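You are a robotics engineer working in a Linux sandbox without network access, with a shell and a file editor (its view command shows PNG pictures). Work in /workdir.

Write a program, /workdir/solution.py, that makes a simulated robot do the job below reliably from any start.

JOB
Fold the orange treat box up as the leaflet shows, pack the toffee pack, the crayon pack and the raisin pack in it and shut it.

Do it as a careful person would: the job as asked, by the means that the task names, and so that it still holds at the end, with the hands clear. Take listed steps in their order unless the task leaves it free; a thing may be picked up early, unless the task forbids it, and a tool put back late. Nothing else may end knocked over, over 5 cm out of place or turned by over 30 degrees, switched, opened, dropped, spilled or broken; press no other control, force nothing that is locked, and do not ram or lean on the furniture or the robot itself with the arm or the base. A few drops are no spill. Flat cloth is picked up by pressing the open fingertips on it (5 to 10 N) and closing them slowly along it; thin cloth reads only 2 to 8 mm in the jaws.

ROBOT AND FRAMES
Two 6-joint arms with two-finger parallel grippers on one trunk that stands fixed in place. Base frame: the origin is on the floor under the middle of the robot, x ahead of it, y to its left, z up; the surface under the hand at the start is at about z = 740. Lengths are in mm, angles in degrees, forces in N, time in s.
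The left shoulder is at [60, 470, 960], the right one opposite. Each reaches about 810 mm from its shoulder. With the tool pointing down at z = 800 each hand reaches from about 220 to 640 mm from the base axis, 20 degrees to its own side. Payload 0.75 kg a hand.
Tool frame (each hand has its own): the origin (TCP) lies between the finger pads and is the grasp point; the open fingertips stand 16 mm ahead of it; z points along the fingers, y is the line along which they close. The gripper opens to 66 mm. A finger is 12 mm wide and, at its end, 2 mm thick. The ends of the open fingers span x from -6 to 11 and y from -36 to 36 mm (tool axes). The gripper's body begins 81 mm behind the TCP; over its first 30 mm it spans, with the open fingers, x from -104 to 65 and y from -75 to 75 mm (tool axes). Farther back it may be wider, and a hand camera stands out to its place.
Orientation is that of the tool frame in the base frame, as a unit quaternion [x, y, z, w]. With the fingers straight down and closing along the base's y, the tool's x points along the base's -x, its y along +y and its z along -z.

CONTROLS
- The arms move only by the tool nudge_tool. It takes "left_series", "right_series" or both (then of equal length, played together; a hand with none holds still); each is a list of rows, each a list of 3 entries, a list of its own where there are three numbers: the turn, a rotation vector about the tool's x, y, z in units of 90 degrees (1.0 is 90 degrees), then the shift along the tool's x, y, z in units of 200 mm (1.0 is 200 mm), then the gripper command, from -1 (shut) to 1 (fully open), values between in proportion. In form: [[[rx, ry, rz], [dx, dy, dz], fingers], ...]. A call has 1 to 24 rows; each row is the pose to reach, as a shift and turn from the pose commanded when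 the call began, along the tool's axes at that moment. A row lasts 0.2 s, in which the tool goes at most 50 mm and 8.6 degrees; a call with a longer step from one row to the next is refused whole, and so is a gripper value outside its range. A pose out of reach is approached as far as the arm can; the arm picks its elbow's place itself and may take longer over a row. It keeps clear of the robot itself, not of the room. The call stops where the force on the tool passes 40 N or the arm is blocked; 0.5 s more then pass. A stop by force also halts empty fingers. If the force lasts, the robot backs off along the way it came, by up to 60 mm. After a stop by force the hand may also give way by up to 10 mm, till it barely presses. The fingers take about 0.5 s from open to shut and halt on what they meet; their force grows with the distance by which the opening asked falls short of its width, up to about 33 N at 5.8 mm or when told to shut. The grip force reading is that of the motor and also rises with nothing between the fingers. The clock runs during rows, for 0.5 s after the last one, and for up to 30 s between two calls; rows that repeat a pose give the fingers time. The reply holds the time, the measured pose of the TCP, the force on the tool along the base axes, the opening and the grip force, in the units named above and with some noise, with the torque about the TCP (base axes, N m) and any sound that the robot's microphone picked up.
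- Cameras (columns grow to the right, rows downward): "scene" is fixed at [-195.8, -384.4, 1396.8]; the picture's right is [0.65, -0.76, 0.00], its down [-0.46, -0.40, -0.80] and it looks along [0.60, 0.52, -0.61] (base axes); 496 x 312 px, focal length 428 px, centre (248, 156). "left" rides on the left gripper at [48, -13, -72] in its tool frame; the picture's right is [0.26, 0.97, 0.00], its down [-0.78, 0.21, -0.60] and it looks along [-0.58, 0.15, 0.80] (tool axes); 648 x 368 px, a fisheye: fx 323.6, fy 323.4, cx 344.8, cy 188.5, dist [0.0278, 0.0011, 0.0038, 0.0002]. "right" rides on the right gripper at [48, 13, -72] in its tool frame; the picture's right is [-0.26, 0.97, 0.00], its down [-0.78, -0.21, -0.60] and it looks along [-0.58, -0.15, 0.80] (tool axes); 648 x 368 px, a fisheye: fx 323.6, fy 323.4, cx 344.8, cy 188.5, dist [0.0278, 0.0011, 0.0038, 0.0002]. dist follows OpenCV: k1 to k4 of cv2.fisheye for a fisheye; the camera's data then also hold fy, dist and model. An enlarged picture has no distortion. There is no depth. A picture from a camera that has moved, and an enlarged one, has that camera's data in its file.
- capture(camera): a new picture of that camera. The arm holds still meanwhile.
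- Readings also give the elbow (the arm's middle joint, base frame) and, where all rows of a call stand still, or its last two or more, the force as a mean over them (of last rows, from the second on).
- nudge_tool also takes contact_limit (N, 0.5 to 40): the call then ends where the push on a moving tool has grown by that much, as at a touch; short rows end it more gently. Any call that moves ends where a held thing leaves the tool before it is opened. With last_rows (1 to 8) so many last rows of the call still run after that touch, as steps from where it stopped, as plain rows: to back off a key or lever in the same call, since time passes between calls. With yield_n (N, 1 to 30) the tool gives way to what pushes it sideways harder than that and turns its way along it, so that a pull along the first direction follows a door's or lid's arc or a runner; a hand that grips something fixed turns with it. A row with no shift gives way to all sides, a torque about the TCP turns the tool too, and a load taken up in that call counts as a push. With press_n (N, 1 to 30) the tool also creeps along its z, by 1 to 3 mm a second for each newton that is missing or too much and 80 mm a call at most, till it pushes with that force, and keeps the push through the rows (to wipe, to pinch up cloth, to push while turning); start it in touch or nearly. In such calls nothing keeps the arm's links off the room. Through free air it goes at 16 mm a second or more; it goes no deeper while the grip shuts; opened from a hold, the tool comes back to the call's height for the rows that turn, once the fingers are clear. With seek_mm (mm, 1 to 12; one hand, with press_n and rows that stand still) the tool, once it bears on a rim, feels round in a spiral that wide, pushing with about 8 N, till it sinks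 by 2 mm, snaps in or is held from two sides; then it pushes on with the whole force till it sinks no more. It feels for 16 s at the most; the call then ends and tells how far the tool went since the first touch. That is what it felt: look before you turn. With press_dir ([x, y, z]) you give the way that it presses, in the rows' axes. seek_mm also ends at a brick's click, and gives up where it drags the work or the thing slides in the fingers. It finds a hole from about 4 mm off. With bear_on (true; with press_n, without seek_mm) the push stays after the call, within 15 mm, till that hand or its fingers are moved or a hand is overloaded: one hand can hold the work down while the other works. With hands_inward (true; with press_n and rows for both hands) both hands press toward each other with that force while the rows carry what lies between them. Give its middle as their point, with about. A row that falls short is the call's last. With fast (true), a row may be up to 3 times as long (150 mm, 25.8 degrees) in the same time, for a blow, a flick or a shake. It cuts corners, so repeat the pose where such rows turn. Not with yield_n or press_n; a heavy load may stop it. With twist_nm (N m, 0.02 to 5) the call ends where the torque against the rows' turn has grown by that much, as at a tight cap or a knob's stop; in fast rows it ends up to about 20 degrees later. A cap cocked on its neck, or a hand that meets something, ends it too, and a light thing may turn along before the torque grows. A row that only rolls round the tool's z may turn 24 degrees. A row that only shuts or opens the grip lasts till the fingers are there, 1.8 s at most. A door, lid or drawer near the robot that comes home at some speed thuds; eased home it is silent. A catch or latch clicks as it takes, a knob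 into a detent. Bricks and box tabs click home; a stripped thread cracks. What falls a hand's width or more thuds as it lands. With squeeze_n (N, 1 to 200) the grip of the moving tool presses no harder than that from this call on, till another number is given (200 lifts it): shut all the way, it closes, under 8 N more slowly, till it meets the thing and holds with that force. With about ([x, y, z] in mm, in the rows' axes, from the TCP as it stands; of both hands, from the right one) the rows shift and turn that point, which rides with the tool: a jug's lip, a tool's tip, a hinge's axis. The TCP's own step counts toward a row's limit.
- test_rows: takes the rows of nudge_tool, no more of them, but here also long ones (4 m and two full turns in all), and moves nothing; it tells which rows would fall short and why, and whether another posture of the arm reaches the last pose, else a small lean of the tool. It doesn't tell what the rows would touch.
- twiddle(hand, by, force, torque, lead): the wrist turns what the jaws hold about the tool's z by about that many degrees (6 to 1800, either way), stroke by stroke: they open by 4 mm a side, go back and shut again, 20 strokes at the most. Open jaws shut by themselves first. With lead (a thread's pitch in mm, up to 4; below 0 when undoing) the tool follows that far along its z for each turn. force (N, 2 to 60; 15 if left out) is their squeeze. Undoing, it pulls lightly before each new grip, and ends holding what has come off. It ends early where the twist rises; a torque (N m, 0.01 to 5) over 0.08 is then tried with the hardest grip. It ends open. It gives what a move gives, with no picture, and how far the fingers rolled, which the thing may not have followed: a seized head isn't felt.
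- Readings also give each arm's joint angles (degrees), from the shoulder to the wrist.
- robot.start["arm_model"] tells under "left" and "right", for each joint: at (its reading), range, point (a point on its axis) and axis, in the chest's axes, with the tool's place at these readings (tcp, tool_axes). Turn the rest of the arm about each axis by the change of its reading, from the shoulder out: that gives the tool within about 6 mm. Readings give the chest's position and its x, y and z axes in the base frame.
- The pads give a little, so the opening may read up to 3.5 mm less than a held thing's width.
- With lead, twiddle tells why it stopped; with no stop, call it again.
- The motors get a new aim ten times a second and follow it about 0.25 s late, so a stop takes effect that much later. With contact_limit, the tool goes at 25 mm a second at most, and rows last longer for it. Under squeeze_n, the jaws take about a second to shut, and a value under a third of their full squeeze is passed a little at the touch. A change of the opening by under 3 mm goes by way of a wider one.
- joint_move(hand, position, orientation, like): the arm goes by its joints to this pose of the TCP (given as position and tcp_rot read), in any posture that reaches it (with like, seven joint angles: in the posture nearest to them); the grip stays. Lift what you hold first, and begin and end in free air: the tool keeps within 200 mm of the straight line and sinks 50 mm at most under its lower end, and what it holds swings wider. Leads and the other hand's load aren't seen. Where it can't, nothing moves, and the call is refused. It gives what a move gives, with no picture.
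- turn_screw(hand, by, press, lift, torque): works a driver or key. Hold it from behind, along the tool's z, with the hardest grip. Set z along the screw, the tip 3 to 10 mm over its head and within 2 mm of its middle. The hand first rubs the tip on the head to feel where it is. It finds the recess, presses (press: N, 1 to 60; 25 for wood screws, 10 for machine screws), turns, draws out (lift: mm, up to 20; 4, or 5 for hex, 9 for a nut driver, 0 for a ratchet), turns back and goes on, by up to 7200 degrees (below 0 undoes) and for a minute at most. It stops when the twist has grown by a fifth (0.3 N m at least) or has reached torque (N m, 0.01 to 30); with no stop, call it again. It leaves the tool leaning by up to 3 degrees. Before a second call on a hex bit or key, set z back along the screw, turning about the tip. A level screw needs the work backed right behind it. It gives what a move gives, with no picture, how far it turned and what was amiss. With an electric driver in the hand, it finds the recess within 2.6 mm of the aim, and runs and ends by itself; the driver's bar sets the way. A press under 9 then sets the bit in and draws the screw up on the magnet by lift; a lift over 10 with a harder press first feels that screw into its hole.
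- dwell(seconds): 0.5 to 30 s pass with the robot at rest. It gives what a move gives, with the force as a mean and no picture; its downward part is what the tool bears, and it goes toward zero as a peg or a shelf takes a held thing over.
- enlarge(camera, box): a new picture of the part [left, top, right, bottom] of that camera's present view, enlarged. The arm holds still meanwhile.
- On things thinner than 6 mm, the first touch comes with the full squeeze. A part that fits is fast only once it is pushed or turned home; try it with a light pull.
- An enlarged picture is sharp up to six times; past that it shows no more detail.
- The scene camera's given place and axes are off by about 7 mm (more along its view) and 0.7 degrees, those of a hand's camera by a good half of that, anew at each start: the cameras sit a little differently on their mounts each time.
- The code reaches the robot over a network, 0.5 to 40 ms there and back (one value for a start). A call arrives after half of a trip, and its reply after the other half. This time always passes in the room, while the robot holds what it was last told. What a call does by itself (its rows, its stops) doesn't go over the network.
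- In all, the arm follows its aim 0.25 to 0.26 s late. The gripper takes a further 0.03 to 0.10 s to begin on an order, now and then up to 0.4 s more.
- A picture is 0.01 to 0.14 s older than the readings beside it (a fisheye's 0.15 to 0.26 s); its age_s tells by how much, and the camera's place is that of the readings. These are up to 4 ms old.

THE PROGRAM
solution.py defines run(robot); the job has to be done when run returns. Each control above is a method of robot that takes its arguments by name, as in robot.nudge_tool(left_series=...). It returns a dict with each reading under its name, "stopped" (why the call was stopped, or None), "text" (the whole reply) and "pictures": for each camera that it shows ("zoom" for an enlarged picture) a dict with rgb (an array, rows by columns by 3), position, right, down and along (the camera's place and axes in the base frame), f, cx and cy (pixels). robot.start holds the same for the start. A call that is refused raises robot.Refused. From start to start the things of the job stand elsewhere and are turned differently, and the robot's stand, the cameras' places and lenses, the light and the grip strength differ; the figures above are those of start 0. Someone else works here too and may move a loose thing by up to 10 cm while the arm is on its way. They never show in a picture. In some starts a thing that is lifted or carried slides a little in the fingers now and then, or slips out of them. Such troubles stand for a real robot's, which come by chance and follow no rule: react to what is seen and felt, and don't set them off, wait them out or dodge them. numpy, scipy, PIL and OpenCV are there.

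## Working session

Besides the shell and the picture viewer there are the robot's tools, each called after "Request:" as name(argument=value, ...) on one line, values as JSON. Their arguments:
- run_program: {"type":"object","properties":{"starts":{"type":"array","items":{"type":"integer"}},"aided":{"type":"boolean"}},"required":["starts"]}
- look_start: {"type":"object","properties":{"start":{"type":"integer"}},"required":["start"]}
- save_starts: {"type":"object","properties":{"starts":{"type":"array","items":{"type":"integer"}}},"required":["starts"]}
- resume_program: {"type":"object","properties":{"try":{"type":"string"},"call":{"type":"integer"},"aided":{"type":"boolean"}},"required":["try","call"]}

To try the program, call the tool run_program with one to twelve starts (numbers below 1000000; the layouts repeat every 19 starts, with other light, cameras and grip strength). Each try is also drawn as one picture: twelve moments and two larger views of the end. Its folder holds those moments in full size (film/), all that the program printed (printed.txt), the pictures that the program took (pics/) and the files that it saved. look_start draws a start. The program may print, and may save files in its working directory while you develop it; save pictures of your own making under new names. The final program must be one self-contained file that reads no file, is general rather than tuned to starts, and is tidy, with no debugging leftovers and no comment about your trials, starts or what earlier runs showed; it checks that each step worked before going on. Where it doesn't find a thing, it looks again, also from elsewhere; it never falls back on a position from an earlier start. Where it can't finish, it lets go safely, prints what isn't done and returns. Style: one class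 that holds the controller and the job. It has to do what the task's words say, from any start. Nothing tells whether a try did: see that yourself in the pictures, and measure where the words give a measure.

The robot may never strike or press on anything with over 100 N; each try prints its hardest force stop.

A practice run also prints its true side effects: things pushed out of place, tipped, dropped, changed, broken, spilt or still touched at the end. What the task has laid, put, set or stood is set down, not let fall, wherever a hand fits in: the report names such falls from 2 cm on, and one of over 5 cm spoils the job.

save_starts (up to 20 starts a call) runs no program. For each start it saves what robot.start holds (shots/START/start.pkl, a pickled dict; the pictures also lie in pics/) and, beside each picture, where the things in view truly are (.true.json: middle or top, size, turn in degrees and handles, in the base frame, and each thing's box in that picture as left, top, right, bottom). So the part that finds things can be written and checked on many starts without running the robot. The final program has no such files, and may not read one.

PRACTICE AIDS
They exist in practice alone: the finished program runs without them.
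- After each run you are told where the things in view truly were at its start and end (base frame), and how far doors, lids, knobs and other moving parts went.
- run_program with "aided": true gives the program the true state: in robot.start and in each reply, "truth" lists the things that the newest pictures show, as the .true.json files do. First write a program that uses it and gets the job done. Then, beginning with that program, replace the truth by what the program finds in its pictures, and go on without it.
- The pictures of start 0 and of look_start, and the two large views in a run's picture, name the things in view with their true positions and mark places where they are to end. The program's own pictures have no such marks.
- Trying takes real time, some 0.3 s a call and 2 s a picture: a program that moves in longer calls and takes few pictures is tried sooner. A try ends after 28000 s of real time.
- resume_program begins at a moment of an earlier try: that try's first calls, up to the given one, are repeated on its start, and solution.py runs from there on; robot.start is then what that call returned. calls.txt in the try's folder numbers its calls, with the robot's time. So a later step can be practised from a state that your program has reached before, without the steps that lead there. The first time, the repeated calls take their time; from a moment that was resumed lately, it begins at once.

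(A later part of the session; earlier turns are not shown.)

```bash
cd /workdir; d=$(./last); head -40 $d/printed.txt | cut -c1-250; sed -n 14,135p $d/log.txt | cut -c1-200
```

```text
MARK calibrate call 0 t 0.0
  cal [401.8  89.1   2.4] miss [2.6 2.  3.  1.9 2.  1.3 1.4 2.  0.9 1.9 1.5 2.5 1.9] good [212, 156, 302, 297, 150, 269, 168, 260, 287, 246, 214, 250, 184]
    left [-3.2 -0.5  0.1  6.8  1.  -0.9  6.3 -0.6 -2.1 -0.1 -0.1  0.3] fingers [ 6.  -0.9 -1.4] 270
    right [-0.2 -0.5  0.5  0.3 -1.  -3.3 -4.1 -3.4 10.1  0.1  0.1 -0.3] fingers [-4.7 -3.1 10.5] 278
MARK lay_out call 35 t 73.5
  pack crayon [ 544.9 -109.7   -2.8] g210 0.98 h17
  pack raisin [ 524.6 -186.1   -2.8] g108 0.91 h18
  pack toffee [ 341.2 -168.5   -9.6] g119 0.91 h18
  pack crayon [ 543.6 -111.3   -2.7] g133 0.99 h17
  look 56 g233 0.98 at[400.7 89.7 2.5] z-0.5 sd[0.3 0.5 0.1] err[1.7 0.7 0.5]
  look 67 g233 0.98 at[376.7 105.2 2.1] z-0.3 sd[0.3 0.5 0.1] err[1.7 1.2 1.1]
  look 77 g246 0.98 at[371.7 109. 1.6] z-0.4 sd[0.3 0.5 0.1] err[0.7 1. 0.6]
MARK raise_walls call 77 t 128.6
  look 103 g225 0.99 at[374.3 99.2 5.2] z-0.5 sd[0.3 0.4 0.1] err[1.3 0.2 0.2] lbe=5~3(4) lfe=11~5(16)
  look 126 g226 0.99 at[378.1 88. 7.1] z-0.5 sd[0.3 0.4 0.1] err[2.1 0. 1.1] lbe=21~2(21) lfe=9~5(17)
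  look 137 g222 0.99 at[383.3 84.5 9. ] z-0.3 sd[0.3 0.5 0.1] err[2.3 -0.5 1. ] lfe=27~3(29)
  look 146 g212 0.99 at[380.9 80.7 10.2] z-0.3 sd[0.3 0.4 0.1] err[1.9 -0.3 0.2]
  look 164 g166 0.90 at[377.1 79.4 11.3] z0.4 sd[0.5 0.8 0.2] err[2.1 1.4 0.3] B=80~1(80) lbe=-0~2
  look 182 g155 0.80 at[378. 76.8 11.6] z0.5 sd[0.6 0.6 0.2] err[2. 0.8 0.6] F=81~1(80) lfe=2~2 rfe=-4~3(-12)
MARK fold_ears call 182 t 316.0
  look 195 g266 0.98 at[373.9 96. 9. ] z-0.7 sd[0.2 0.4 0.1] err[1.9 0. -0. ] rfe=-11~1
  look 206 g241 0.97 at[370.7 100.8 8.3] z-0.4 sd[0.3 0.4 0.1] err[1.7 -0.2 0.3]
  look 216 g229 0.95 at[373.3 104.6 7.3] z-0.4 sd[0.3 0.5 0.1] err[2.3 0.6 0.3]
  look 225 g161 0.86 at[370.7 102. 8.2] z0.2 sd[0.6 0.6 0.2] err[1.7 0. 0.2]
   ! 229 left hand out of reach, approached as far as the arm can: row 2 (row 2: the arm would meet the robot's body; short by 10.0 mm and 0.0 degrees)
Setback while folding in the ears: a move was cut short: out of reach.
  look 236 g187 0.91 at[369.9 99.1 7.8] z0.3 sd[0.6 0.7 0.2] err[0.9 1.1 0.8] rbe=-12~1
  look 243 g173 0.92 at[367.8 96.3 9. ] z0.3 sd[0.6 0.7 0.2] err[0.8 1.3 -0. ]
   ! 246 left hand out of reach, approached as far as the arm can: row 2 (row 2: the arm would meet the robot's body; short by 10.0 mm and 0.0 degrees)
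Setback while folding in the ears: a move was cut short: out of reach.
  look 253 g185 0.90 at[367.4 93.9 8.7] z0.4 sd[0.6 0.7 0.2] err[0.4 0.9 0.7]
  look 264 g241 0.93 at[373. 101.1 7.2] z-0.3 sd[0.3 0.4 0.1] err[2. 0.1 0.2]
  look 274 g172 0.92 at[371.3 101. 7.9] z0.2 sd[0.6 0.7 0.2] err[1.3 1. -0.1]
   ! 278 left hand out of reach, approached as far as the arm can: row 2 (row 2: the arm would meet the robot's body; short by 10.0 mm and 0.0 degrees)
Setback while folding in the ears: a move was cut short: out of reach.
  look 285 g180 0.90 at[371.3 98.8 7.8] z0.3 sd[0.8 0.8 0.3] err[1.3 0.8 0.8] lo=16~7(1)
  look 295 g172 0.94 at[367.6 94.1 9.4] z0.4 sd[0.6 0.7 0.2] err[1.6 0.1 0.4] ro=-6~1(-0) rt=10~2(1)
   ! 298 left hand out of reach, approached as far as the arm can: row 2 (row 2: the arm would meet the robot's body; short by 11.0 mm and 0.0 degrees)
Setback while folding in the ears: a move was cut short: out of reach.
Not done: folding in the ears, folding the side walls, packing, folding the wings, folding the tuck flap, shutting the lid.
29 t64 travel:828<calibrate R[-19.4 -155. 104.9] e[0.6 2. -0.1] F[-3 -8 0] w65.9 box[39. -36. 1.] 2 t0 
32 t71 travel:828<calibrate R[-24.4 -240.3 118.1] e[1.6 2.7 1.1] F[-4 -2 0] w65.9 box[39. -36. 1.] 2 t0 
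34 t74 travel:828<calibrate R[131.5 -179. 125. ] e[-1.5 2. 1. ] F[-6 -2 2] w65.9 box[39. -36. 1.] 2 t0 
36 t75 travel:828<park L[-52.5 222.7 211. ] e[0.2 -0.5 1. ] F[-3 2 0] w65.9 box[-3. -0. 1.] -0 t0 
37 t80 travel:828<find_packs R[-108.6 -186. 221.4] e[0.9 -1.2 1.4] F[3 4 0] w65.9 box[-3. -0. 1.] -0 t0 
39 t83 travel:828<take_pack R[80. -202.8 75.4] e[-1.9 -3. -1.2] F[0 -1 0] w65.9 box[-3. -0. 1.] -0 t0 
41 t85 take_pack:1285<put_aside R[133.5 -203.7 34.4] e[0.1 2.4 -0.1] F[-4 -3 1] w48.0 box[-3. -0. 1.] -0 t0 
42 t86 settle:764<take_pack R[134.6 -204.4 35. ] e[1.2 1.7 0.5] F[0 0 -2] w48.0 box[-3. -0. 1.] -0 t0 
43 t86 settle:764<take_pack R[134.8 -204.6 35.3] e[1.4 1.5 0.8] F[4 3 -1] w48.0 box[-3. -0. 1.] -0 t0 
44 t88 settle:764<take_pack R[133.2 -206.1 32.7] e[-0.2 -0. -1.8] F[5 4 -2] w48.0 box[-3. -0. 1.] -0 t0 
45 t89 take_pack:1286<put_aside R[135.2 -204.9 9.2] e[1.8 1.2 0.7] F[-1 -2 1] w48.0 box[-3. -0. 1.] -0 t0 
46 t91 grip:1004<take_pack R[132.1 -207.9 6.8] e[-1.3 -1.8 -1.7] F[2 1 1] w29.4 box[-3. -0. 1.] -0 t0 
47 t92 take_pack:1290<put_aside R[131.9 -208.6 34.1] e[-1.5 -2.5 -2.4] F[4 3 -3] w29.4 box[-3. -0. 1.] -0 t0 
48 t94 put_aside:1324<lay_out R[31. -265.9 39.8] e[-0.3 0.7 3.3] F[3 2 -3] w29.4 box[-3. -0. 1.] -0 t0 
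49 t95 settle:764<put_aside R[30.4 -266.7 37. ] e[-0.9 -0. 0.5] F[-2 -3 1] w29.4 box[-3. -0. 1.] -0 t0 
50 t96 settle:764<put_aside R[31. -267.3 36.7] e[-0.2 -0.7 0.2] F[-2 -2 1] w29.4 box[-3. -0. 1.] -0 t0 
51 t98 release_pack:1302<put_aside R[31.7 -265.1 7.2] e[0.4 1.5 -1.3] F[-2 -2 2] w29.4 box[-3. -0. 1.] -0 t0 
52 t99 release_pack:1305<put_aside R[31.3 -266.6 9.8] e[0.1 0. 1.3] F[2 2 -3] w35.2 box[-3. -0. 1.] -0 t0 
53 t100 release_pack:1307<put_aside R[32.2 -265.9 55.7] e[1. 0.7 2.2] F[-1 0 -2] w35.2 box[-3. -0. 1.] -0 t0 
54 t102 travel:828<park R[-73.6 -316.1 212. ] e[1.2 0.2 2. ] F[1 0 -3] w65.9 box[-3. -0. 1.] -0 t0 
55 t104 travel:828<look L[-58.8 62.1 149.5] e[1.2 2.1 -0.5] F[-1 4 0] w65.9 box[-3. -0. 1.] -0 t0 
57 t105 travel:828<drag_to L[-0.3 20.6 70.4] e[-0.3 0.6 0.4] F[-4 3 1] w65.9 box[-2. -1. 2.] -0 t0 
58 t106 drag_to:1043<lay_out L[1.6 19.8 12.9] e[1.6 -0.2 0.9] F[2 -2 1] w65.9 box[-2. -1. 2.] -0 t0 
59 t108 settle:764<drag_to L[0.8 19.7 11.9] e[0.8 -0.3 -0.1] F[1 -1 1] w65.9 box[-2. -1. 2.] -0 t0 
60 t108 settle:764<drag_to L[-0.8 20.5 10.9] e[-0.8 0.5 -1.1] F[3 -4 -2] w65.9 box[-2. -1. 2.] -0 t0 
61 t109 settle:764<drag_to L[0.5 19.2 11.5] e[0.5 -0.8 -0.5] F[-1 1 -1] w65.9 box[-2. -1. 2.] -0 t0 
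62 t111 drag_to:1044<lay_out L[0.3 18.4 5.3] e[0.3 -1.6 1.3] F[-2 3 2] w65.9 box[-2. -1. 2.] -0 t0 
63 t112 drag_to:1046<lay_out L[0.5 18.5 5.2] e[0.5 -1.5 2.2] F[4 -6 25] w65.3 box[-2. -2. 2.] -0 t0 
64 t114 drag_to:1049<lay_out L[3.6 18.6 4.8] e[3.1 0.1 1.8] F[6 -5 9] w65.6 box[8. -6. 2.] 1 t0 
65 t116 drag_to:1051<lay_out L[0.1 16.2 61.9] e[-0.5 -2.2 -1.1] F[-2 0 -2] w65.9 box[7. -6. 2.] 1 t0 
66 t117 travel:828<look L[-57.5 58.8 150.7] e[2.6 -1.2 0.7] F[3 -3 -1] w65.9 box[7. -6. 2.] 1 t0 
68 t119 travel:828<drag_to L[-0.8 19.5 71.5] e[-0.8 -0.5 1.5] F[-2 3 -1] w65.9 box[-2. -1. 1.] -1 t0 
69 t120 drag_to:1043<lay_out L[0.8 19.9 12.3] e[0.8 -0.1 0.3] F[1 -2 1] w65.9 box[-2. -1. 1.] -1 t0 
70 t121 settle:764<drag_to L[-0.4 21. 10.6] e[-0.4 1. -1.4] F[2 -2 -1] w65.9 box[-2. -1. 1.] -1 t0 
71 t122 settle:764<drag_to L[0.4 19.6 11.7] e[0.4 -0.4 -0.3] F[-1 1 -2] w65.9 box[-2. -1. 1.] -1 t0 
72 t123 drag_to:1044<lay_out L[-0.8 18.4 4.9] e[-0.8 -1.6 0.9] F[1 -1 5] w65.9 box[-2. -1. 1.] -1 t0 
73 t124 drag_to:1046<lay_out L[-0.9 18.5 4.7] e[-0.9 -1.5 1.7] F[2 -4 20] w65.9 box[-2. -1. 1.] -1 t0 
74 t125 drag_to:1049<lay_out L[1.7 17.2 5. ] e[2.6 -1.2 2. ] F[7 -6 11] w65.6 box[4. -3. 1.] 1 t0 
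75 t127 drag_to:1051<lay_out L[-2.7 17.2 62.3] e[-1.8 -1.3 -0.7] F[-2 0 -3] w65.9 box[3. -2. 1.] 1 t0 
76 t129 travel:828<look L[-62.1 58.5 151.3] e[-2.1 -1.5 1.3] F[3 -3 -1] w65.9 box[3. -2. 1.] 1 t0 
78 t131 travel:828<tip_up_ear L[68. 97.6 59.3] e[-2. -3.4 0.8] F[-2 3 1] w65.9 box[-1. -1. 1.] -1 t0 
79 t132 tip_up_ear:1071<raise_walls L[70. 98. 8.2] e[0. -2.9 -0.3] F[1 -1 1] w65.9 box[-1. -1. 1.] -1 t0 
80 t133 settle:764<tip_up_ear L[68.9 98.4 7.6] e[-1.1 -2.6 -0.9] F[2 -2 -2] w65.9 box[-1. -1. 1.] -1 t0 
81 t134 settle:764<tip_up_ear L[69.2 99.6 7.8] e[-0.8 -1.4 -0.7] F[2 -2 -2] w65.9 box[-1. -1. 1.] -1 t0 
82 t135 settle:764<tip_up_ear L[69.5 100.7 7.8] e[-0.5 -0.3 -0.7] F[-1 1 -2] w65.9 box[-1. -1. 1.] -1 t0 
83 t136 tip_up_ear:1072<raise_walls L[71. 100.8 3.7] e[1. -0.2 2.2] F[-5 4 6] w65.9 box[-1. -1. 1.] -1 t0 
84 t137 tip_up_ear:1073<raise_walls L[71.5 101.4 3.4] e[1.5 3.4 1.8] F[-6 5 5] w60.8 box[-1. -1. 1.] -1 t0 
85 t138 tip_up_ear:1075<raise_walls L[71.4 101.3 3.2] e[1.4 3.4 1.1] F[-1 3 20] w60.8 box[-1. -1. 2.] -1 t0 
86 t139 tip_up_ear:1077<raise_walls L[71.5 101.2 3.2] e[1.5 4.8 1. ] F[-3 6 20] w59.5 box[-1. -1. 2.] -1 t0 
87 t142 tip_up_ear:1078<raise_walls L[67.3 83.4 15.5] e[-2.7 -5.9 -6.1] F[1 7 17] w33.9 box[-3. -4. 2.] 1 t0 lbe=4
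88 t143 tip_up_ear:1080<raise_walls L[69.6 95.4 29.6] e[-0.4 1.3 -2.7] F[4 -5 -2] w65.9 box[-2. -8. 1.] 0 t0 lbe=4
89 t144 tip_up_ear:1081<raise_walls L[70.3 99.1 71.1] e[0.3 0.7 -1.8] F[4 -4 -1] w65.9 box[-2. -8. 1.] 0 t0 lbe=4
90 t146 travel:828<tip_up_ear L[-66.7 101.6 59.7] e[3.3 0.6 1.2] F[3 -3 -2] w65.9 box[-2. -8. 1.] 0 t0 lbe=4
91 t147 tip_up_ear:1071<raise_walls L[-68. 102.1 8.9] e[2. 1.1 0.4] F[0 -1 1] w65.9 box[-2. -8. 1.] 0 t0 lbe=4
92 t148 settle:764<tip_up_ear L[-68.8 102.2 8.6] e[1.2 1.2 0.1] F[1 -1 1] w65.9 box[-2. -8. 1.] 0 t0 lbe=4
93 t149 settle:764<tip_up_ear L[-70.6 100.6 8.9] e[-0.6 -0.4 0.4] F[-3 3 1] w65.9 box[-2. -8. 1.] 0 t0 lbe=4
94 t150 settle:764<tip_up_ear L[-69.8 101.2 9.3] e[0.2 0.3 0.8] F[0 -1 2] w65.9 box[-2. -8. 1.] 0 t0 lbe=4
95 t152 tip_up_ear:1072<raise_walls L[-69.1 99.9 3.5] e[0.9 -1.1 2. ] F[2 -1 8] w65.9 box[-2. -8. 1.] 0 t0 lbe=4
96 t153 tip_up_ear:1073<raise_walls L[-69.2 99.8 3.3] e[0.8 1.8 1.6] F[-2 7 6] w61.4 box[-2. -8. 2.] 0 t0 lbe=4
97 t154 tip_up_ear:1075<raise_walls L[-69.2 99.8 3.1] e[0.8 1.8 0.9] F[-2 5 21] w61.4 box[-2. -8. 2.] 0 t0 lbe=4
98 t154 tip_up_ear:1077<raise_walls L[-69.6 96.1 3.3] e[0.4 -0.4 1. ] F[-2 2 15] w48.6 box[-2. -6. 2.] 0 t0 lbe=4
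99 t158 tip_up_ear:1078<raise_walls L[-70.4 87.3 19.9] e[-0.4 -2. -1.7] F[0 11 22] w46.7 box[0. -6. 2.] 2 t0 lfe=41 lbe=4
100 t159 tip_up_ear:1080<raise_walls L[-69.2 94.8 32.9] e[0.8 0.8 0.6] F[3 -4 -2] w65.9 box[1. -10. 2.] 3 t0 lfe=16 lbe=4
101 t160 tip_up_ear:1081<raise_walls L[-70.2 97. 73.5] e[-0.2 -1.4 0.6] F[2 -3 -1] w65.9 box[1. -10. 2.] 3 t0 lfe=16 lbe=4
102 t162 travel:828<look L[-59.7 119.2 142.9] e[0.3 -0.8 2.9] F[2 -4 0] w65.9 box[1. -10. 2.] 3 t0 lfe=16 lbe=4
104 t163 travel:828<tip_up_ear L[68.6 100.6 59.4] e[-1.4 -0.3 0.9] F[-3 2 0] w65.9 box[-1. -0. 3.] -0 t0 lbe=4 lfe=16
105 t164 tip_up_ear:1071<raise_walls L[70.3 98.6 9.7] e[0.3 -2.3 1.2] F[1 -1 1] w65.9 box[-1. -0. 3.] -0 t0 lbe=4 lfe=16
106 t165 settle:764<tip_up_ear L[70. 100.6 7.8] e[0. -0.3 -0.7] F[2 -2 -1] w65.9 box[-1. -0. 3.] -0 t0 lbe=4 lfe=16
107 t167 tip_up_ear:1072<raise_walls L[71.2 101. 3.6] e[1.2 0. 2.1] F[-6 3 8] w65.9 box[-1. -0. 3.] -0 t0 lbe=4 lfe=16
108 t168 tip_up_ear:1073<raise_walls L[71.7 100.9 3.6] e[1.7 2.9 1.9] F[-2 5 4] w60.8 box[-1. -0. 3.] -0 t0 lbe=4 lfe=16
109 t169 tip_up_ear:1075<raise_walls L[71.8 100.7 3.5] e[1.8 2.8 1.3] F[0 4 19] w60.8 box[-1. -0. 2.] -0 t0 lbe=4 lfe=16
110 t170 tip_up_ear:1077<raise_walls L[71.7 100.1 3.5] e[1.7 3.6 1.3] F[-3 7 17] w57.6 box[-1. 1. 3.] -0 t0 lbe=5 lfe=16
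111 t172 tip_up_ear:1078<raise_walls L[70.5 85.6 21.5] e[0.5 -3.8 -0.2] F[-1 11 22] w53.1 box[-0. -8. 3.] 1 t0 lbe=51 lfe=16
112 t173 tip_up_ear:1080<raise_walls L[69.5 95.2 27.4] e[-0.5 1.2 -4.9] F[5 -7 -1] w65.9 box[-0. -11. 2.] 1 t0 lbe=21 lfe=16
113 t175 tip_up_ear:1081<raise_walls L[68.6 99.5 67.4] e[-1.4 1.1 -5.4] F[5 -4 -1] w65.9 box[-0. -11. 2.] 1 t0 lbe=21 lfe=16
114 t177 travel:828<tip_up_ear L[-70. 103.8 56.7] e[-0. 2.8 -1.8] F[3 -3 -2] w65.9 box[-0. -11. 2.] 1 t0 lfe=16 lbe=21
115 t178 tip_up_ear:1071<raise_walls L[-72.8 102.4 9.8] e[-2.8 1.4 1.3] F[0 0 2] w65.9 box[-0. -11. 2.] 1 t0 lfe=16 lbe=21
116 t179 settle:764<tip_up_ear L[-72.9 102.5 7.5] e[-2.9 1.6 -1.1] F[-3 4 0] w65.9 box[-0. -11. 2.] 1 t0 lfe=16 lbe=21
117 t180 settle:764<tip_up_ear L[-70.3 101.4 8.2] e[-0.3 0.5 -0.3] F[-2 2 1] w65.9 box[-0. -11. 2.] 1 t0 lfe=16 lbe=21
118 t181 tip_up_ear:1072<raise_walls L[-68.3 98.9 3.8] e[1.7 -2.1 2.3] F[-4 4 9] w65.9 box[-0. -11. 2.] 1 t0 lfe=16 lbe=21
119 t182 tip_up_ear:1073<raise_walls L[-68.2 98.7 3.4] e[1.8 0.8 1.8] F[-2 7 9] w61.4 box[-0. -10. 3.] 1 t0 lfe=15 lbe=21
120 t183 tip_up_ear:1075<raise_walls L[-68.3 98.6 3.3] e[1.7 0.7 1.2] F[-1 3 32] w61.4 box[-0. -10. 3.] 1 t0 lfe=15 lbe=21
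121 t184 tip_up_ear:1077<raise_walls L[-68.3 98.6 3.3] e[1.7 2.1 1.1] F[3 2 28] w60.8 box[-1. -10. 3.] 1 t0 lfe=15 lbe=21
122 t186 tip_up_ear:1078<raise_walls L[-68.3 86.6 19.6] e[1.7 -2.7 -2. ] F[0 12 23] w45.4 box[1. -9. 3.] 2 t0 lfe=41 lbe=21
123 t188 tip_up_ear:1080<raise_walls L[-67.6 96.3 29.2] e[2.4 2.3 -3.1] F[1 -4 -3] w65.9 box[1. -11. 3.] 1 t0 lfe=17 lbe=21
124 t189 tip_up_ear:1081<raise_walls L[-70.4 97.1 72. ] e[-0.4 -1.3 -0.9] F[3 -4 -1] w65.9 box[1. -11. 3.] 1 t0 lfe=17 lbe=21
125 t190 travel:828<look L[-59.9 119.6 141.3] e[0.1 -0.4 1.3] F[2 -3 0] w65.9 box[1. -11. 3.] 1 t0 lfe=17 lbe=21
127 t192 travel:828<tip_up_ear L[-71.7 101.4 59.1] e[-1.7 0.4 0.6] F[1 -1 1] w65.9 box[-2. 0. 3.] -1 t0 lfe=17 lbe=21
128 t193 tip_up_ear:1071<raise_walls L[-69.3 101.1 8.4] e[0.7 0.1 -0.1] F[1 -1 1] w65.9 box[-2. 0. 3.] -1 t0 lfe=17 lbe=21
129 t194 tip_up_ear:1072<raise_walls L[-69. 102.3 3.2] e[1. 1.3 1.7] F[0 5 16] w65.9 box[-2. 0. 3.] -1 t0 lfe=17 lbe=21
130 t196 tip_up_ear:1073<raise_walls L[-68.4 97. 3.3] e[1.6 -0.9 1.7] F[-2 4 6] w60.8 box[-0. -1. 3.] -0 t0 lfe=17 lbe=21
131 t197 tip_up_ear:1075<raise_walls L[-69. 97.4 3.5] e[1. -0.6 1.4] F[5 -6 6] w59.8 box[-0. -1. 3.] -0 t0 lfe=17 lbe=21
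132 t198 tip_up_ear:1077<raise_walls L[-69. 97.6 3.6] e[1. 1.1 1.4] F[-7 7 21] w53.8 box[-1. 1. 3.] -0 t0 lfe=17 lbe=21
133 t200 tip_up_ear:1078<raise_walls L[-69. 87.3 20.6] e[1. -2. -1.1] F[-2 13 24] w47.7 box[2. 1. 3.] 1 t0 lfe=65 lbe=21
134 t202 tip_up_ear:1080<raise_walls L[-67.1 95.5 28.8] e[2.9 1.5 -3.5] F[2 -5 -3] w65.6 box[3. -3. 3.] 1 t0 lfe=29 lbe=21
135 t203 tip_up_ear:1081<raise_walls L[-70. 98.4 70.8] e[0. 0. -2.1] F[2 -4 0] w65.6 box[3. -3. 3.] 1 t0 lfe=29 lbe=21
136 t204 travel:828<look L[-59.7 118.5 138.8] e[0.3 -1.5 -1.2] F[2 -4 0] w65.6 box[3. -3. 3.] 1 t0 lfe=29 lbe=21
138 t207 travel:828<hold_flap R[0.5 -119.6 67.1] e[0.5 -1.6 -2.9] F[-3 -1 1] w0.0 box[-2. 1. 2.] -1 t0 lfe=29
139 t208 hold_flap:984<raise_walls R[1.5 -117.9 8.1] e[1.5 0.2 -2.9] F[-1 -2 2] w0.0 box[-2. 1. 2.] -1 t0 lfe=29
140 t209 settle:764<hold_flap R[-1.5 -118.8 8.5] e[-1.5 -0.8 -2.5] F[3 2 -2] w0.0 box[-2. 1. 2.] -1 t0 lfe=29
141 t210 settle:764<hold_flap R[-2.1 -119.1 9.3] e[-2.1 -1.1 -1.7] F[0 -1 -3] w0.0 box[-2. 1. 2.] -1 t0 lfe=29
142 t211 settle:764<hold_flap R[0.1 -118.1 11.2] e[0.1 -0.1 0.2] F[0 0 -1] w0.0 box[-2. 1. 2.] -1 t0 lfe=29
143 t212 hold_flap:985<raise_walls R[0.7 -117.3 5.9] e[0.7 0.7 1.9] F[-3 -3 3] w0.0 box[-2. 1. 2.] -1 t0 lfe=29
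145 t215 travel:828<look L[-58.2 119.7 138.8] e[1.8 -0.3 -1.2] F[-2 3 0] w65.6 box[-5. -3. 2.] 1 t0 lfe=29
147 t220 travel:828<crank_wall L[76.5 129.2 65.7] e[-0. -2.8 0.7] F[1 0 2] w20.8 box[-2. 1. 2.] -0 t0 lbe=21
148 t221 crank_wall:1089<raise_walls L[78.5 135.5 19.1] e[2. -4.5 0.6] F[-2 0 2] w20.8 box[-2. 1. 2.] -0 t0 lbe=21
149 t222 settle:764<crank_wall L[76.8 138.2 16.8] e[0.3 -1.8 -1.8] F[2 -1 -3] w20.8 box[-2. 1. 2.] -0 t0 lbe=21
150 t223 settle:764<crank_wall L[76.4 139.6 17.5] e[-0.1 -0.4 -1.1] F[4 -2 -3] w20.8 box[-2. 1. 2.] -0 t0 lbe=21
151 t224 settle:764<crank_wall L[76.4 139.5 19.1] e[-0.1 -0.5 0.5] F[4 -1 -4] w20.8 box[-2. 1. 2.] -0 t0 lbe=21
152 t228 crank_wall:1090<raise_walls L[75.7 93.1 18.6] e[-0.8 -0.9 1.1] F[-4 2 2] w20.8 box[-2. 1. 2.] -0 t0 lbe=32
153 t228 crank_wall:1091<raise_walls L[75.1 91.9 16.3] e[-1.4 -0.1 0.8] F[-3 2 2] w20.8 box[-2. 1. 2.] -0 t0 lbe=31
154 t230 grip:1004<crank_wall L[75.8 90.6 16.8] e[-0.7 -1.4 1.2] F[-3 0 1] w1.9 box[-2. -0. 3.] -0 t1 lbe=43
156 t239 crank_wall:1094<raise_walls L[38. 92.2 22.3] e[7.6 -0. 4.9] F[5 2 4] w6.1 box[-7. -0. 1.] 1 t0 lbe=-40 rbe=-9 rw=-3
158 t254 crank_wall:1096<raise_walls L[46.3 96.7 20.2] e[-3.3 -4.3 2.4] F[4 -3 -3] w1.9 box[-6. -1. 2.] 1 t0 lbe=11 rbe=-10 B=80
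159 t255 let_go:1014<crank_wall L[47. 96.5 20. ] e[0.6 -0.2 -0.2] F[0 2 0] w1.9 box[-6. -1. 2.] 1 t0 lbe=11 rbe=-10 B=80
160 t256 let_go:1016<crank_wall L[44.3 97.3 20.3] e[-2.1 0.7 0.1] F[0 -1 2] w29.8 box[-6. -1. 2.] 1 t0 rbe=-10 B=80
161 t259 let_go:1017<crank_wall L[62.2 124.8 129.4] e[-2.1 0.1 -0.8] F[-1 0 -3] w29.8 box[-6. -1. 2.] 1 t0 rbe=-10 rw=5 B=80
163 t266 travel:828<look L[15.6 130.3 190.4] e[0.6 0.3 0.4] F[-3 2 0] w65.9 box[-6. -2. 2.] 1 t0 rbe=-10 rw=5 B=80
165 t270 travel:828<crank_wall L[-76.4 131.1 65.6] e[0.1 -0.9 0.6] F[1 -1 1] w20.2 box[-2. -1. 2.] -0 t0 rbe=-10 lfe=29 rw=5 B=80
166 t271 crank_wall:1089<raise_walls L[-74.7 136.7 24.7] e[1.8 -3.3 1.5] F[-2 1 1] w20.2 box[-2. -1. 2.] -0 t0 lfe=29 rbe=-10 rw=5 B=80
167 t272 settle:764<crank_wall L[-77. 138.5 24. ] e[-0.5 -1.5 0.8] F[0 -1 0] w20.2 box[-2. -1. 2.] -0 t0 lfe=29 rbe=-10 rw=5 B=80
168 t273 settle:764<crank_wall L[-77. 137.9 26.5] e[-0.5 -2.1 3.3] F[2 -1 -2] w20.2 box[-2. -1. 2.] -0 t0 lfe=29 rbe=-10 rw=5 B=80
```

View /workdir/runs/079_start5/film.png

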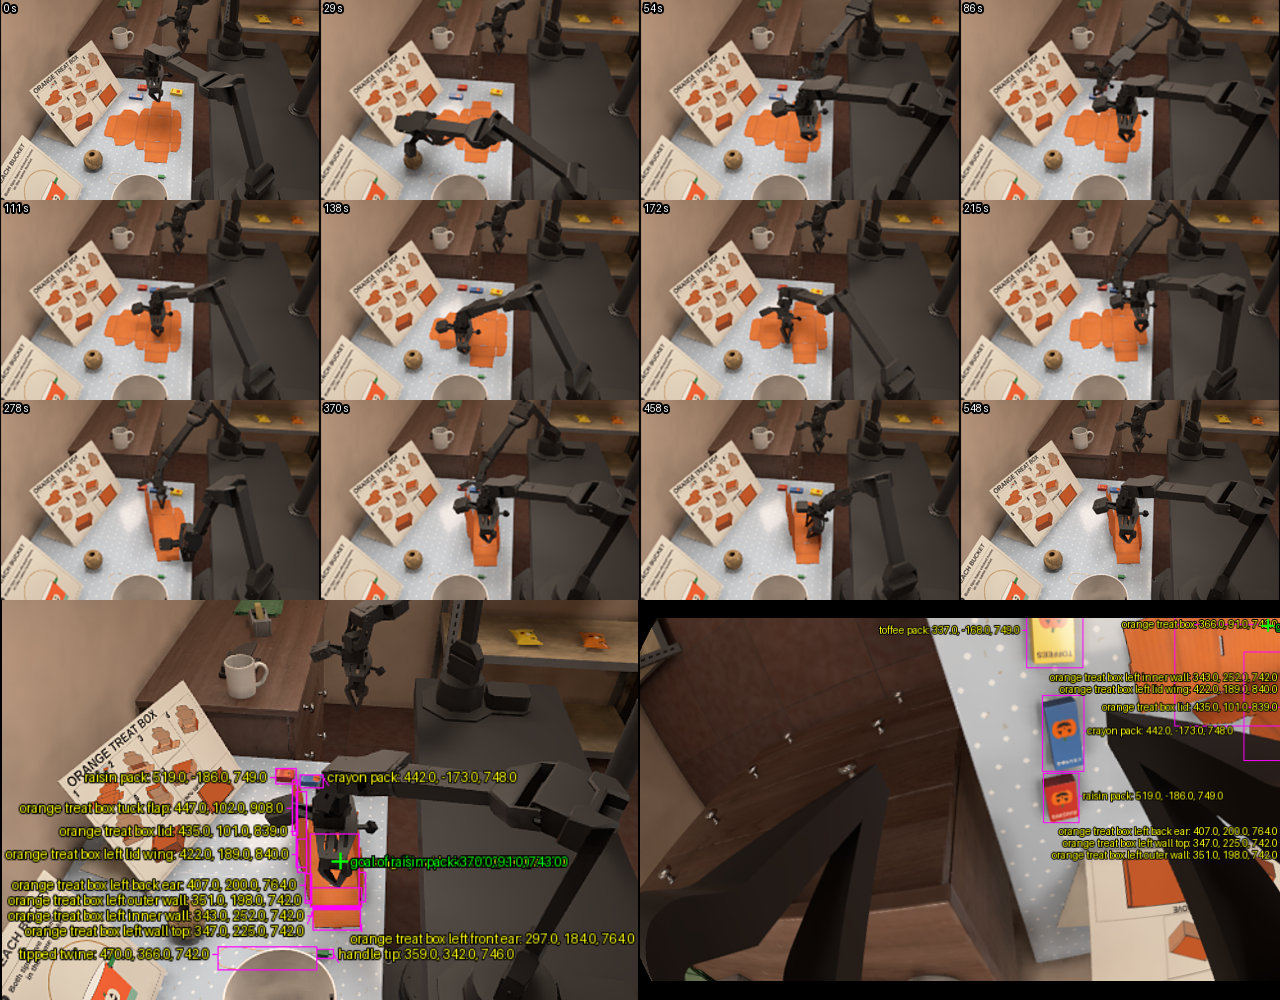

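```bash
cd /workdir; d=$(./last); ls -l --time-style=full-iso $d | awk '{print $7,$9}' | sort | sed -n '2,4p;$p'; ls -l --time-style=full-iso solution.py; sed -n 136,205p $d/log.txt | cut -c1-170; head -5 $d/calls.txt | cut -c1-200; nproc; uptime
```

```text
00:00:00.000000000 calls.txt
00:00:00.000000000 film.png
02:55:29.100872131 solution.py
03:13:41.486558871 film
-rw-r--r-- 1 agent agent 84750 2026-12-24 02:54:40.649405795 +0000 solution.py
169 t274 settle:764<crank_wall L[-75.5 138.8 22.6] e[1. -1.2 -0.6] F[-2 0 2] w20.2 box[-2. -1. 2.] -0 t0 lfe=29 rbe=-10 rw=5 B=80
170 t278 crank_wall:1090<raise_walls L[-75.4 91.8 18.7] e[1.1 -2.3 1.2] F[-1 2 2] w20.2 box[-2. -1. 2.] -0 t0 lfe=32 rbe=-10 rw=5
171 t278 crank_wall:1091<raise_walls L[-76. 90.7 16.2] e[0.5 -1.3 0.7] F[-1 2 2] w20.2 box[-2. -1. 2.] -0 t0 lfe=31 rbe=-10 rw=5
172 t280 grip:1004<crank_wall L[-76.3 89.9 17.6] e[0.2 -2.1 2.1] F[4 -4 0] w1.9 box[-2. -1. 3.] -0 t1 lfe=43 rbe=-10 rw=5
174 t289 crank_wall:1094<raise_walls L[-36.3 91.5 23.6] e[-3.9 -1. 6.3] F[-9 10 12] w5.8 box[0. -4. 1.] -0 t0 lfe=-36 rfe=-16 rbe=-10 F=145
176 t304 crank_wall:1096<raise_walls L[-48.4 94.3 22.7] e[0.1 -6.2 4.7] F[7 -11 -6] w1.9 box[-2. -3. 2.] -0 t0 lfe=15 rbe=-10 rfe=-12 rw=5
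177 t305 let_go:1014<crank_wall L[-47.9 93.9 23.6] e[0.5 -0.4 0.9] F[-3 6 1] w1.9 box[-2. -3. 2.] -0 t0 lfe=16 rbe=-10 rfe=-12 rw=5
178 t306 let_go:1016<crank_wall L[-49.2 93.7 23.3] e[-0.8 -0.6 0.6] F[1 0 2] w29.8 box[-2. -3. 2.] -0 t0 rbe=-10 rfe=-12 F=80
179 t308 let_go:1017<crank_wall L[-47.4 122. 134. ] e[1. -0.3 1.3] F[-2 0 -2] w29.8 box[-2. -3. 2.] -0 t0 rbe=-10 rfe=-12 rw=5 B=80 F=80
181 t316 travel:828<look L[13. 131. 189.8] e[-2. 1. -0.2] F[-2 2 -2] w65.9 box[-2. -3. 2.] -0 t0 rbe=-10 rfe=-12 rw=5 B=80 F=80
183 t318 let_go:1017<drag_to R[0.7 -119.1 64.9] e[-0. -0.1 0.4] F[4 2 -2] w0.0 box[-2. -1. 2.] -1 t0 rw=5 rbe=-10 rfe=-12 B=80 F=80
184 t320 travel:828<park R[-97.3 -291.5 211.3] e[1.5 1.4 1.8] F[4 2 0] w65.9 box[-2. -1. 2.] -1 t0 B=80 F=80
185 t325 travel:828<drag_to L[2. 20.4 70.3] e[2. 0.4 0.3] F[-2 4 1] w65.9 box[-2. -1. 2.] -1 t0 F=80 B=80 rw=5 rfe=-12
186 t326 drag_to:1043<fold_ears L[0.2 22.4 10.6] e[0.2 2.4 -1.4] F[1 -1 1] w65.9 box[-2. -1. 2.] -1 t0 F=80 B=80 rfe=-12 rbe=-10
187 t327 settle:764<drag_to L[3. 17.8 13.7] e[3. -2.2 1.7] F[0 0 -2] w65.9 box[-2. -1. 2.] -1 t0 F=80 B=80 rfe=-12 rbe=-10
188 t328 settle:764<drag_to L[-0.6 20.8 10.9] e[-0.6 0.8 -1.1] F[1 -4 -2] w65.9 box[-2. -1. 2.] -1 t0 F=80 B=80 rfe=-12 rbe=-10
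189 t329 settle:764<drag_to L[1. 22.7 11. ] e[1. 2.7 -1. ] F[-1 1 -1] w65.9 box[-2. -1. 2.] -1 t0 F=80 B=80 rfe=-12 rbe=-10
190 t330 drag_to:1044<fold_ears L[2.3 18.6 6.5] e[2.3 -1.4 2.5] F[-2 5 7] w65.9 box[-2. -3. 1.] -1 t0 F=80 B=80 rfe=-12 rbe=-10
191 t331 drag_to:1046<fold_ears L[1.5 19.6 6.4] e[1.5 -0.4 3.4] F[11 -3 28] w65.0 box[-3. -2. 1.] -1 t0 F=80 B=80 rfe=-12 rbe=-10
192 t333 drag_to:1049<fold_ears L[-8.5 9.8 7.4] e[-10. -9.8 4.4] F[-1 -8 16] w65.0 box[0. -18. 1.] 10 t0 F=80 B=79 rfe=-12
193 t335 drag_to:1051<fold_ears L[2.4 20.8 62.2] e[0.9 1.2 -0.8] F[0 1 -3] w65.9 box[4. -14. 1.] 9 t0 F=80 B=79 rw=5
194 t337 travel:828<look L[-59.4 60.8 151.4] e[0.6 0.8 1.4] F[0 1 -2] w65.9 box[4. -14. 1.] 9 t0 F=80 B=79 rw=5
196 t339 travel:828<drag_to L[1.2 19.7 68.7] e[1.2 -0.2 -1.3] F[-2 2 1] w65.9 box[-2. 0. 2.] 0 t0 F=80 B=79 rw=5 rfe=-12
197 t340 drag_to:1043<fold_ears L[1.7 17.1 12.4] e[1.7 -2.9 0.4] F[0 2 0] w65.9 box[-2. 0. 2.] 0 t0 F=80 B=79 rfe=-12 rbe=-10
198 t341 settle:764<drag_to L[1.8 17.6 11.9] e[1.8 -2.4 -0.1] F[2 -2 -1] w65.9 box[-2. 0. 2.] 0 t0 F=80 B=79 rfe=-12 rbe=-10
199 t342 settle:764<drag_to L[0.1 22.7 10.1] e[0.1 2.7 -1.9] F[1 -2 -1] w65.9 box[-2. 0. 2.] 0 t0 F=80 B=79 rfe=-12 rbe=-10
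200 t343 settle:764<drag_to L[0.6 19.9 11.6] e[0.6 -0.1 -0.5] F[-1 1 -2] w65.9 box[-2. 0. 2.] 0 t0 F=80 B=79 rfe=-12 rbe=-10
201 t344 drag_to:1044<fold_ears L[2.2 17.1 7.7] e[2.2 -2.9 3.7] F[-4 4 6] w65.9 box[-2. -1. 2.] 0 t0 F=80 B=79 rfe=-12 rbe=-10
202 t345 drag_to:1046<fold_ears L[2.4 17.6 7.8] e[2.4 -2.4 4.8] F[10 -4 29] w65.3 box[-2. -1. 2.] 0 t0 F=80 B=79 rfe=-12 rbe=-10
203 t346 drag_to:1049<fold_ears L[-5.9 7.8 8.8] e[-8.3 -9.8 5.8] F[2 -9 15] w64.6 box[-1. -12. 2.] 8 t0 F=80 B=79 rfe=-12 rbe=-10
204 t348 drag_to:1051<fold_ears L[4. 16.1 63.8] e[1.6 -1.5 0.8] F[0 1 -2] w65.9 box[1. -9. 2.] 8 t0 F=80 B=79 rw=5 rfe=-12
205 t351 travel:828<look L[-61. 58.1 151.8] e[-1. -1.9 1.8] F[-1 0 -3] w65.9 box[1. -9. 2.] 8 t0 F=80 B=79 rw=5
207 t352 travel:828<drag_to L[0.7 19.4 73.2] e[0.7 -0.6 3.2] F[-2 3 1] w65.9 box[-2. 0. 1.] -0 t0 F=80 B=79 rw=5 rfe=-12
208 t354 drag_to:1043<fold_ears L[2. 16.5 14.7] e[2. -3.5 2.7] F[-1 3 1] w65.9 box[-2. 0. 1.] -0 t0 F=80 B=79 rfe=-12 rbe=-10
209 t355 settle:764<drag_to L[0.5 19.1 12.9] e[0.5 -0.9 0.9] F[0 0 1] w65.9 box[-2. 0. 1.] -0 t0 F=80 B=79 rfe=-12 rbe=-10
210 t356 settle:764<drag_to L[0.1 19.4 12.2] e[0.1 -0.6 0.2] F[0 0 2] w65.9 box[-2. 0. 1.] -0 t0 F=80 B=79 rfe=-12 rbe=-10
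211 t357 drag_to:1044<fold_ears L[1.7 16.5 7.7] e[1.7 -3.5 3.7] F[-3 3 5] w65.9 box[0. -2. 1.] -0 t0 F=80 B=79 rfe=-12 rbe=-10
212 t358 drag_to:1046<fold_ears L[1.9 17.6 7.8] e[1.9 -2.4 4.8] F[11 -6 27] w65.0 box[0. -2. 1.] -0 t0 F=80 B=79 rfe=-12 rbe=-10
213 t359 drag_to:1049<fold_ears L[-4.6 10.5 8.3] e[-6.5 -7.1 5.3] F[2 -9 17] w65.0 box[0. -9. 1.] 7 t0 F=80 B=79 rfe=-12 rbe=-10
214 t361 drag_to:1051<fold_ears L[4.8 18.4 63.3] e[2.9 0.8 0.3] F[-1 0 -2] w65.9 box[3. -6. 1.] 7 t0 F=80 B=78 rw=5 rfe=-12
215 t363 travel:828<look L[-58.2 58.5 150.4] e[1.8 -1.5 0.4] F[0 0 -2] w65.9 box[3. -6. 1.] 7 t0 F=80 B=78 rw=5
217 t365 travel:828<park L[-8. 207. 211.8] e[-1.2 -1. 1.4] F[3 -3 0] w65.9 box[-2. -0. 1.] -0 t0 
218 t367 travel:828<hold_flap R[0.4 -118.1 72.4] e[0.4 -0.1 2.4] F[-3 -3 0] w0.0 box[-2. -0. 1.] -0 t0 rw=5 rbe=-10 rfe=-12 B=78 F=80
219 t369 hold_flap:984<fold_ears R[-1.1 -118.6 12.6] e[-1.1 -0.6 1.6] F[-2 -3 1] w0.0 box[-2. -0. 1.] -0 t0 rbe=-10 rfe=-12 rw=5 B=78 F=80
220 t370 settle:764<hold_flap R[-0.8 -117.3 11.7] e[-0.8 0.7 0.7] F[-4 -2 2] w0.0 box[-2. -0. 1.] -0 t0 rbe=-10 rfe=-12 rw=5 B=78 F=80
221 t370 settle:764<hold_flap R[-0.7 -117.9 11.2] e[-0.7 0.1 0.2] F[2 2 1] w0.0 box[-2. -0. 1.] -0 t0 rbe=-10 rfe=-12 rw=5 B=78 F=80
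222 t372 hold_flap:985<fold_ears R[1.1 -117.3 5.8] e[1.1 0.7 1.8] F[-3 -3 5] w0.0 box[-1. 1. 1.] -0 t0 rbe=-10 rfe=-12 rw=5 B=78 F=80
224 t376 travel:828<look L[14.2 129.8 190.3] e[-0.8 -0.2 0.3] F[-2 2 0] w65.9 box[-5. -2. 2.] 1 t0 rbe=-10 rfe=-12 rw=5 B=78 F=80
228 t388 travel:828<fold_ear L[-84.5 157.9 61. ] e[1.2 -2.1 1. ] F[1 -1 1] w0.0 box[-2. -1. 2.] -0 t0 rbe=-10 rfe=-12 rw=5 B=78
229 t389 fold_ear:1131<fold_ears L[-85.3 147.1 31. ] e[0. 0. 0.] F[-1 1 2] w0.0 box[-2. -1. 2.] -0 t0 rbe=-10 rfe=-12 rw=5 B=78
230 t391 let_go:1017<stand_clear R[0.3 -120. 62.7] e[-1.1 -0.5 -2. ] F[2 2 -2] w0.0 box[-2. -4. 2.] -1 t0 rw=5 rbe=-10 rfe=-12
231 t393 travel:828<park R[-78.9 -323.7 212.6] e[-1. 0.5 2.8] F[3 2 -1] w65.9 box[-2. -4. 2.] -1 t0 F=80 B=78
232 t395 let_go:1017<stand_clear L[-82.3 164.8 107.9] e[1.9 -1.2 -2.1] F[-1 0 -2] w0.0 box[-2. -4. 2.] -1 t0 F=80 B=78
234 t402 travel:828<park L[-1.5 209. 205.8] e[-0.9 -1.3 -4. ] F[-1 1 -3] w65.9 box[-2. -4. 2.] -1 t0 
235 t406 travel:828<look L[16.7 129.4 183.8] e[1.7 -0.6 -6.2] F[-2 2 -1] w65.9 box[-2. -4. 2.] -1 t0 B=78 F=80
237 t409 travel:828<park L[-0.3 211.6 205.9] e[0.8 -1.5 -3.8] F[4 -2 0] w65.9 box[-1. -1. 2.] -1 t0 
238 t412 travel:828<hold_flap R[-0.5 -117.8 68.7] e[-0.5 0.2 -1.3] F[-3 -1 1] w0.0 box[-1. -1. 2.] -1 t0 rw=5 rbe=-10 rfe=-12 B=78 F=80
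239 t413 hold_flap:984<fold_ears R[-0.2 -117.9 11.2] e[-0.2 0.1 0.2] F[-3 -2 2] w0.0 box[-1. -1. 2.] -1 t0 rbe=-10 rfe=-12 rw=5 B=78 F=80
240 t414 hold_flap:985<fold_ears R[1.3 -117.7 5.2] e[1.3 0.3 1.2] F[-4 -3 3] w0.0 box[-1. 0. 1.] -1 t0 rbe=-10 rfe=-12 rw=5 B=78 F=80
242 t418 travel:828<look L[15.8 130.3 187.4] e[0.8 0.3 -2.6] F[-3 2 0] w65.9 box[-3. -4. 2.] 1 t0 rbe=-10 rfe=-12 rw=5 B=78 F=80
245 t429 travel:828<fold_ear L[-83.3 158.6 59.2] e[2.4 -1.4 -0.8] F[0 0 2] w0.0 box[-1. -1. 2.] 0 t0 rbe=-10 rfe=-12 rw=5 B=78
246 t430 fold_ear:1131<fold_ears L[-84.5 147.7 29.9] e[0. 0. 0.] F[-2 2 1] w0.0 box[-1. -1. 2.] 0 t0 rbe=-10 rfe=-12 rw=5 B=78
247 t432 let_go:1017<stand_clear R[1.7 -119.5 65.7] e[1.3 -0.4 0.8] F[-1 0 -3] w0.0 box[-1. -3. 2.] -1 t0 rw=5 rbe=-10 rfe=-12
248 t434 travel:828<park R[-77.1 -317. 213.8] e[1.2 1. 4.1] F[3 3 0] w65.9 box[-1. -3. 2.] -1 t0 F=80 B=78
249 t436 let_go:1017<stand_clear L[-81.2 165.7 109.3] e[2.4 -1.5 -0.7] F[0 -1 -2] w0.0 box[-1. -3. 2.] -1 t0 F=80 B=78
251 t444 travel:828<park L[3. 213.7 205.3] e[-2.8 -1.7 -4.3] F[0 0 -2] w65.9 box[-1. -3. 2.] -1 t0 
252 t447 travel:828<look L[15.1 130.7 188.4] e[0.1 0.7 -1.6] F[-3 2 -1] w65.9 box[-1. -3. 2.] -1 t0 B=78 F=80
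254 t452 travel:828<drag_to L[-0.6 21. 69.1] e[-0.6 1. -0.9] F[-1 4 0] w65.9 box[-1. -1. 2.] -1 t0 F=80 B=78 rw=5 rfe=-12
255 t453 drag_to:1043<fold_ears L[-1.7 22.5 9.5] e[-1.7 2.5 -2.5] F[-1 1 2] w65.9 box[-1. -1. 2.] -1 t0 F=80 B=78 rfe=-12 rbe=-10
256 t454 settle:764<drag_to L[1.1 19.3 10.9] e[1.1 -0.7 -1.1] F[-1 2 -1] w65.9 box[-1. -1. 2.] -1 t0 F=80 B=78 rfe=-12 rbe=-10
1 1.4 s nudge_tool
2 6.8 s nudge_tool
3 11.0 s nudge_tool
4 11.0 s capture
5 16.6 s nudge_tool
2
 03:16:33 up 11:48,  0 users,  load average: 0.00, 0.00, 0.00
```

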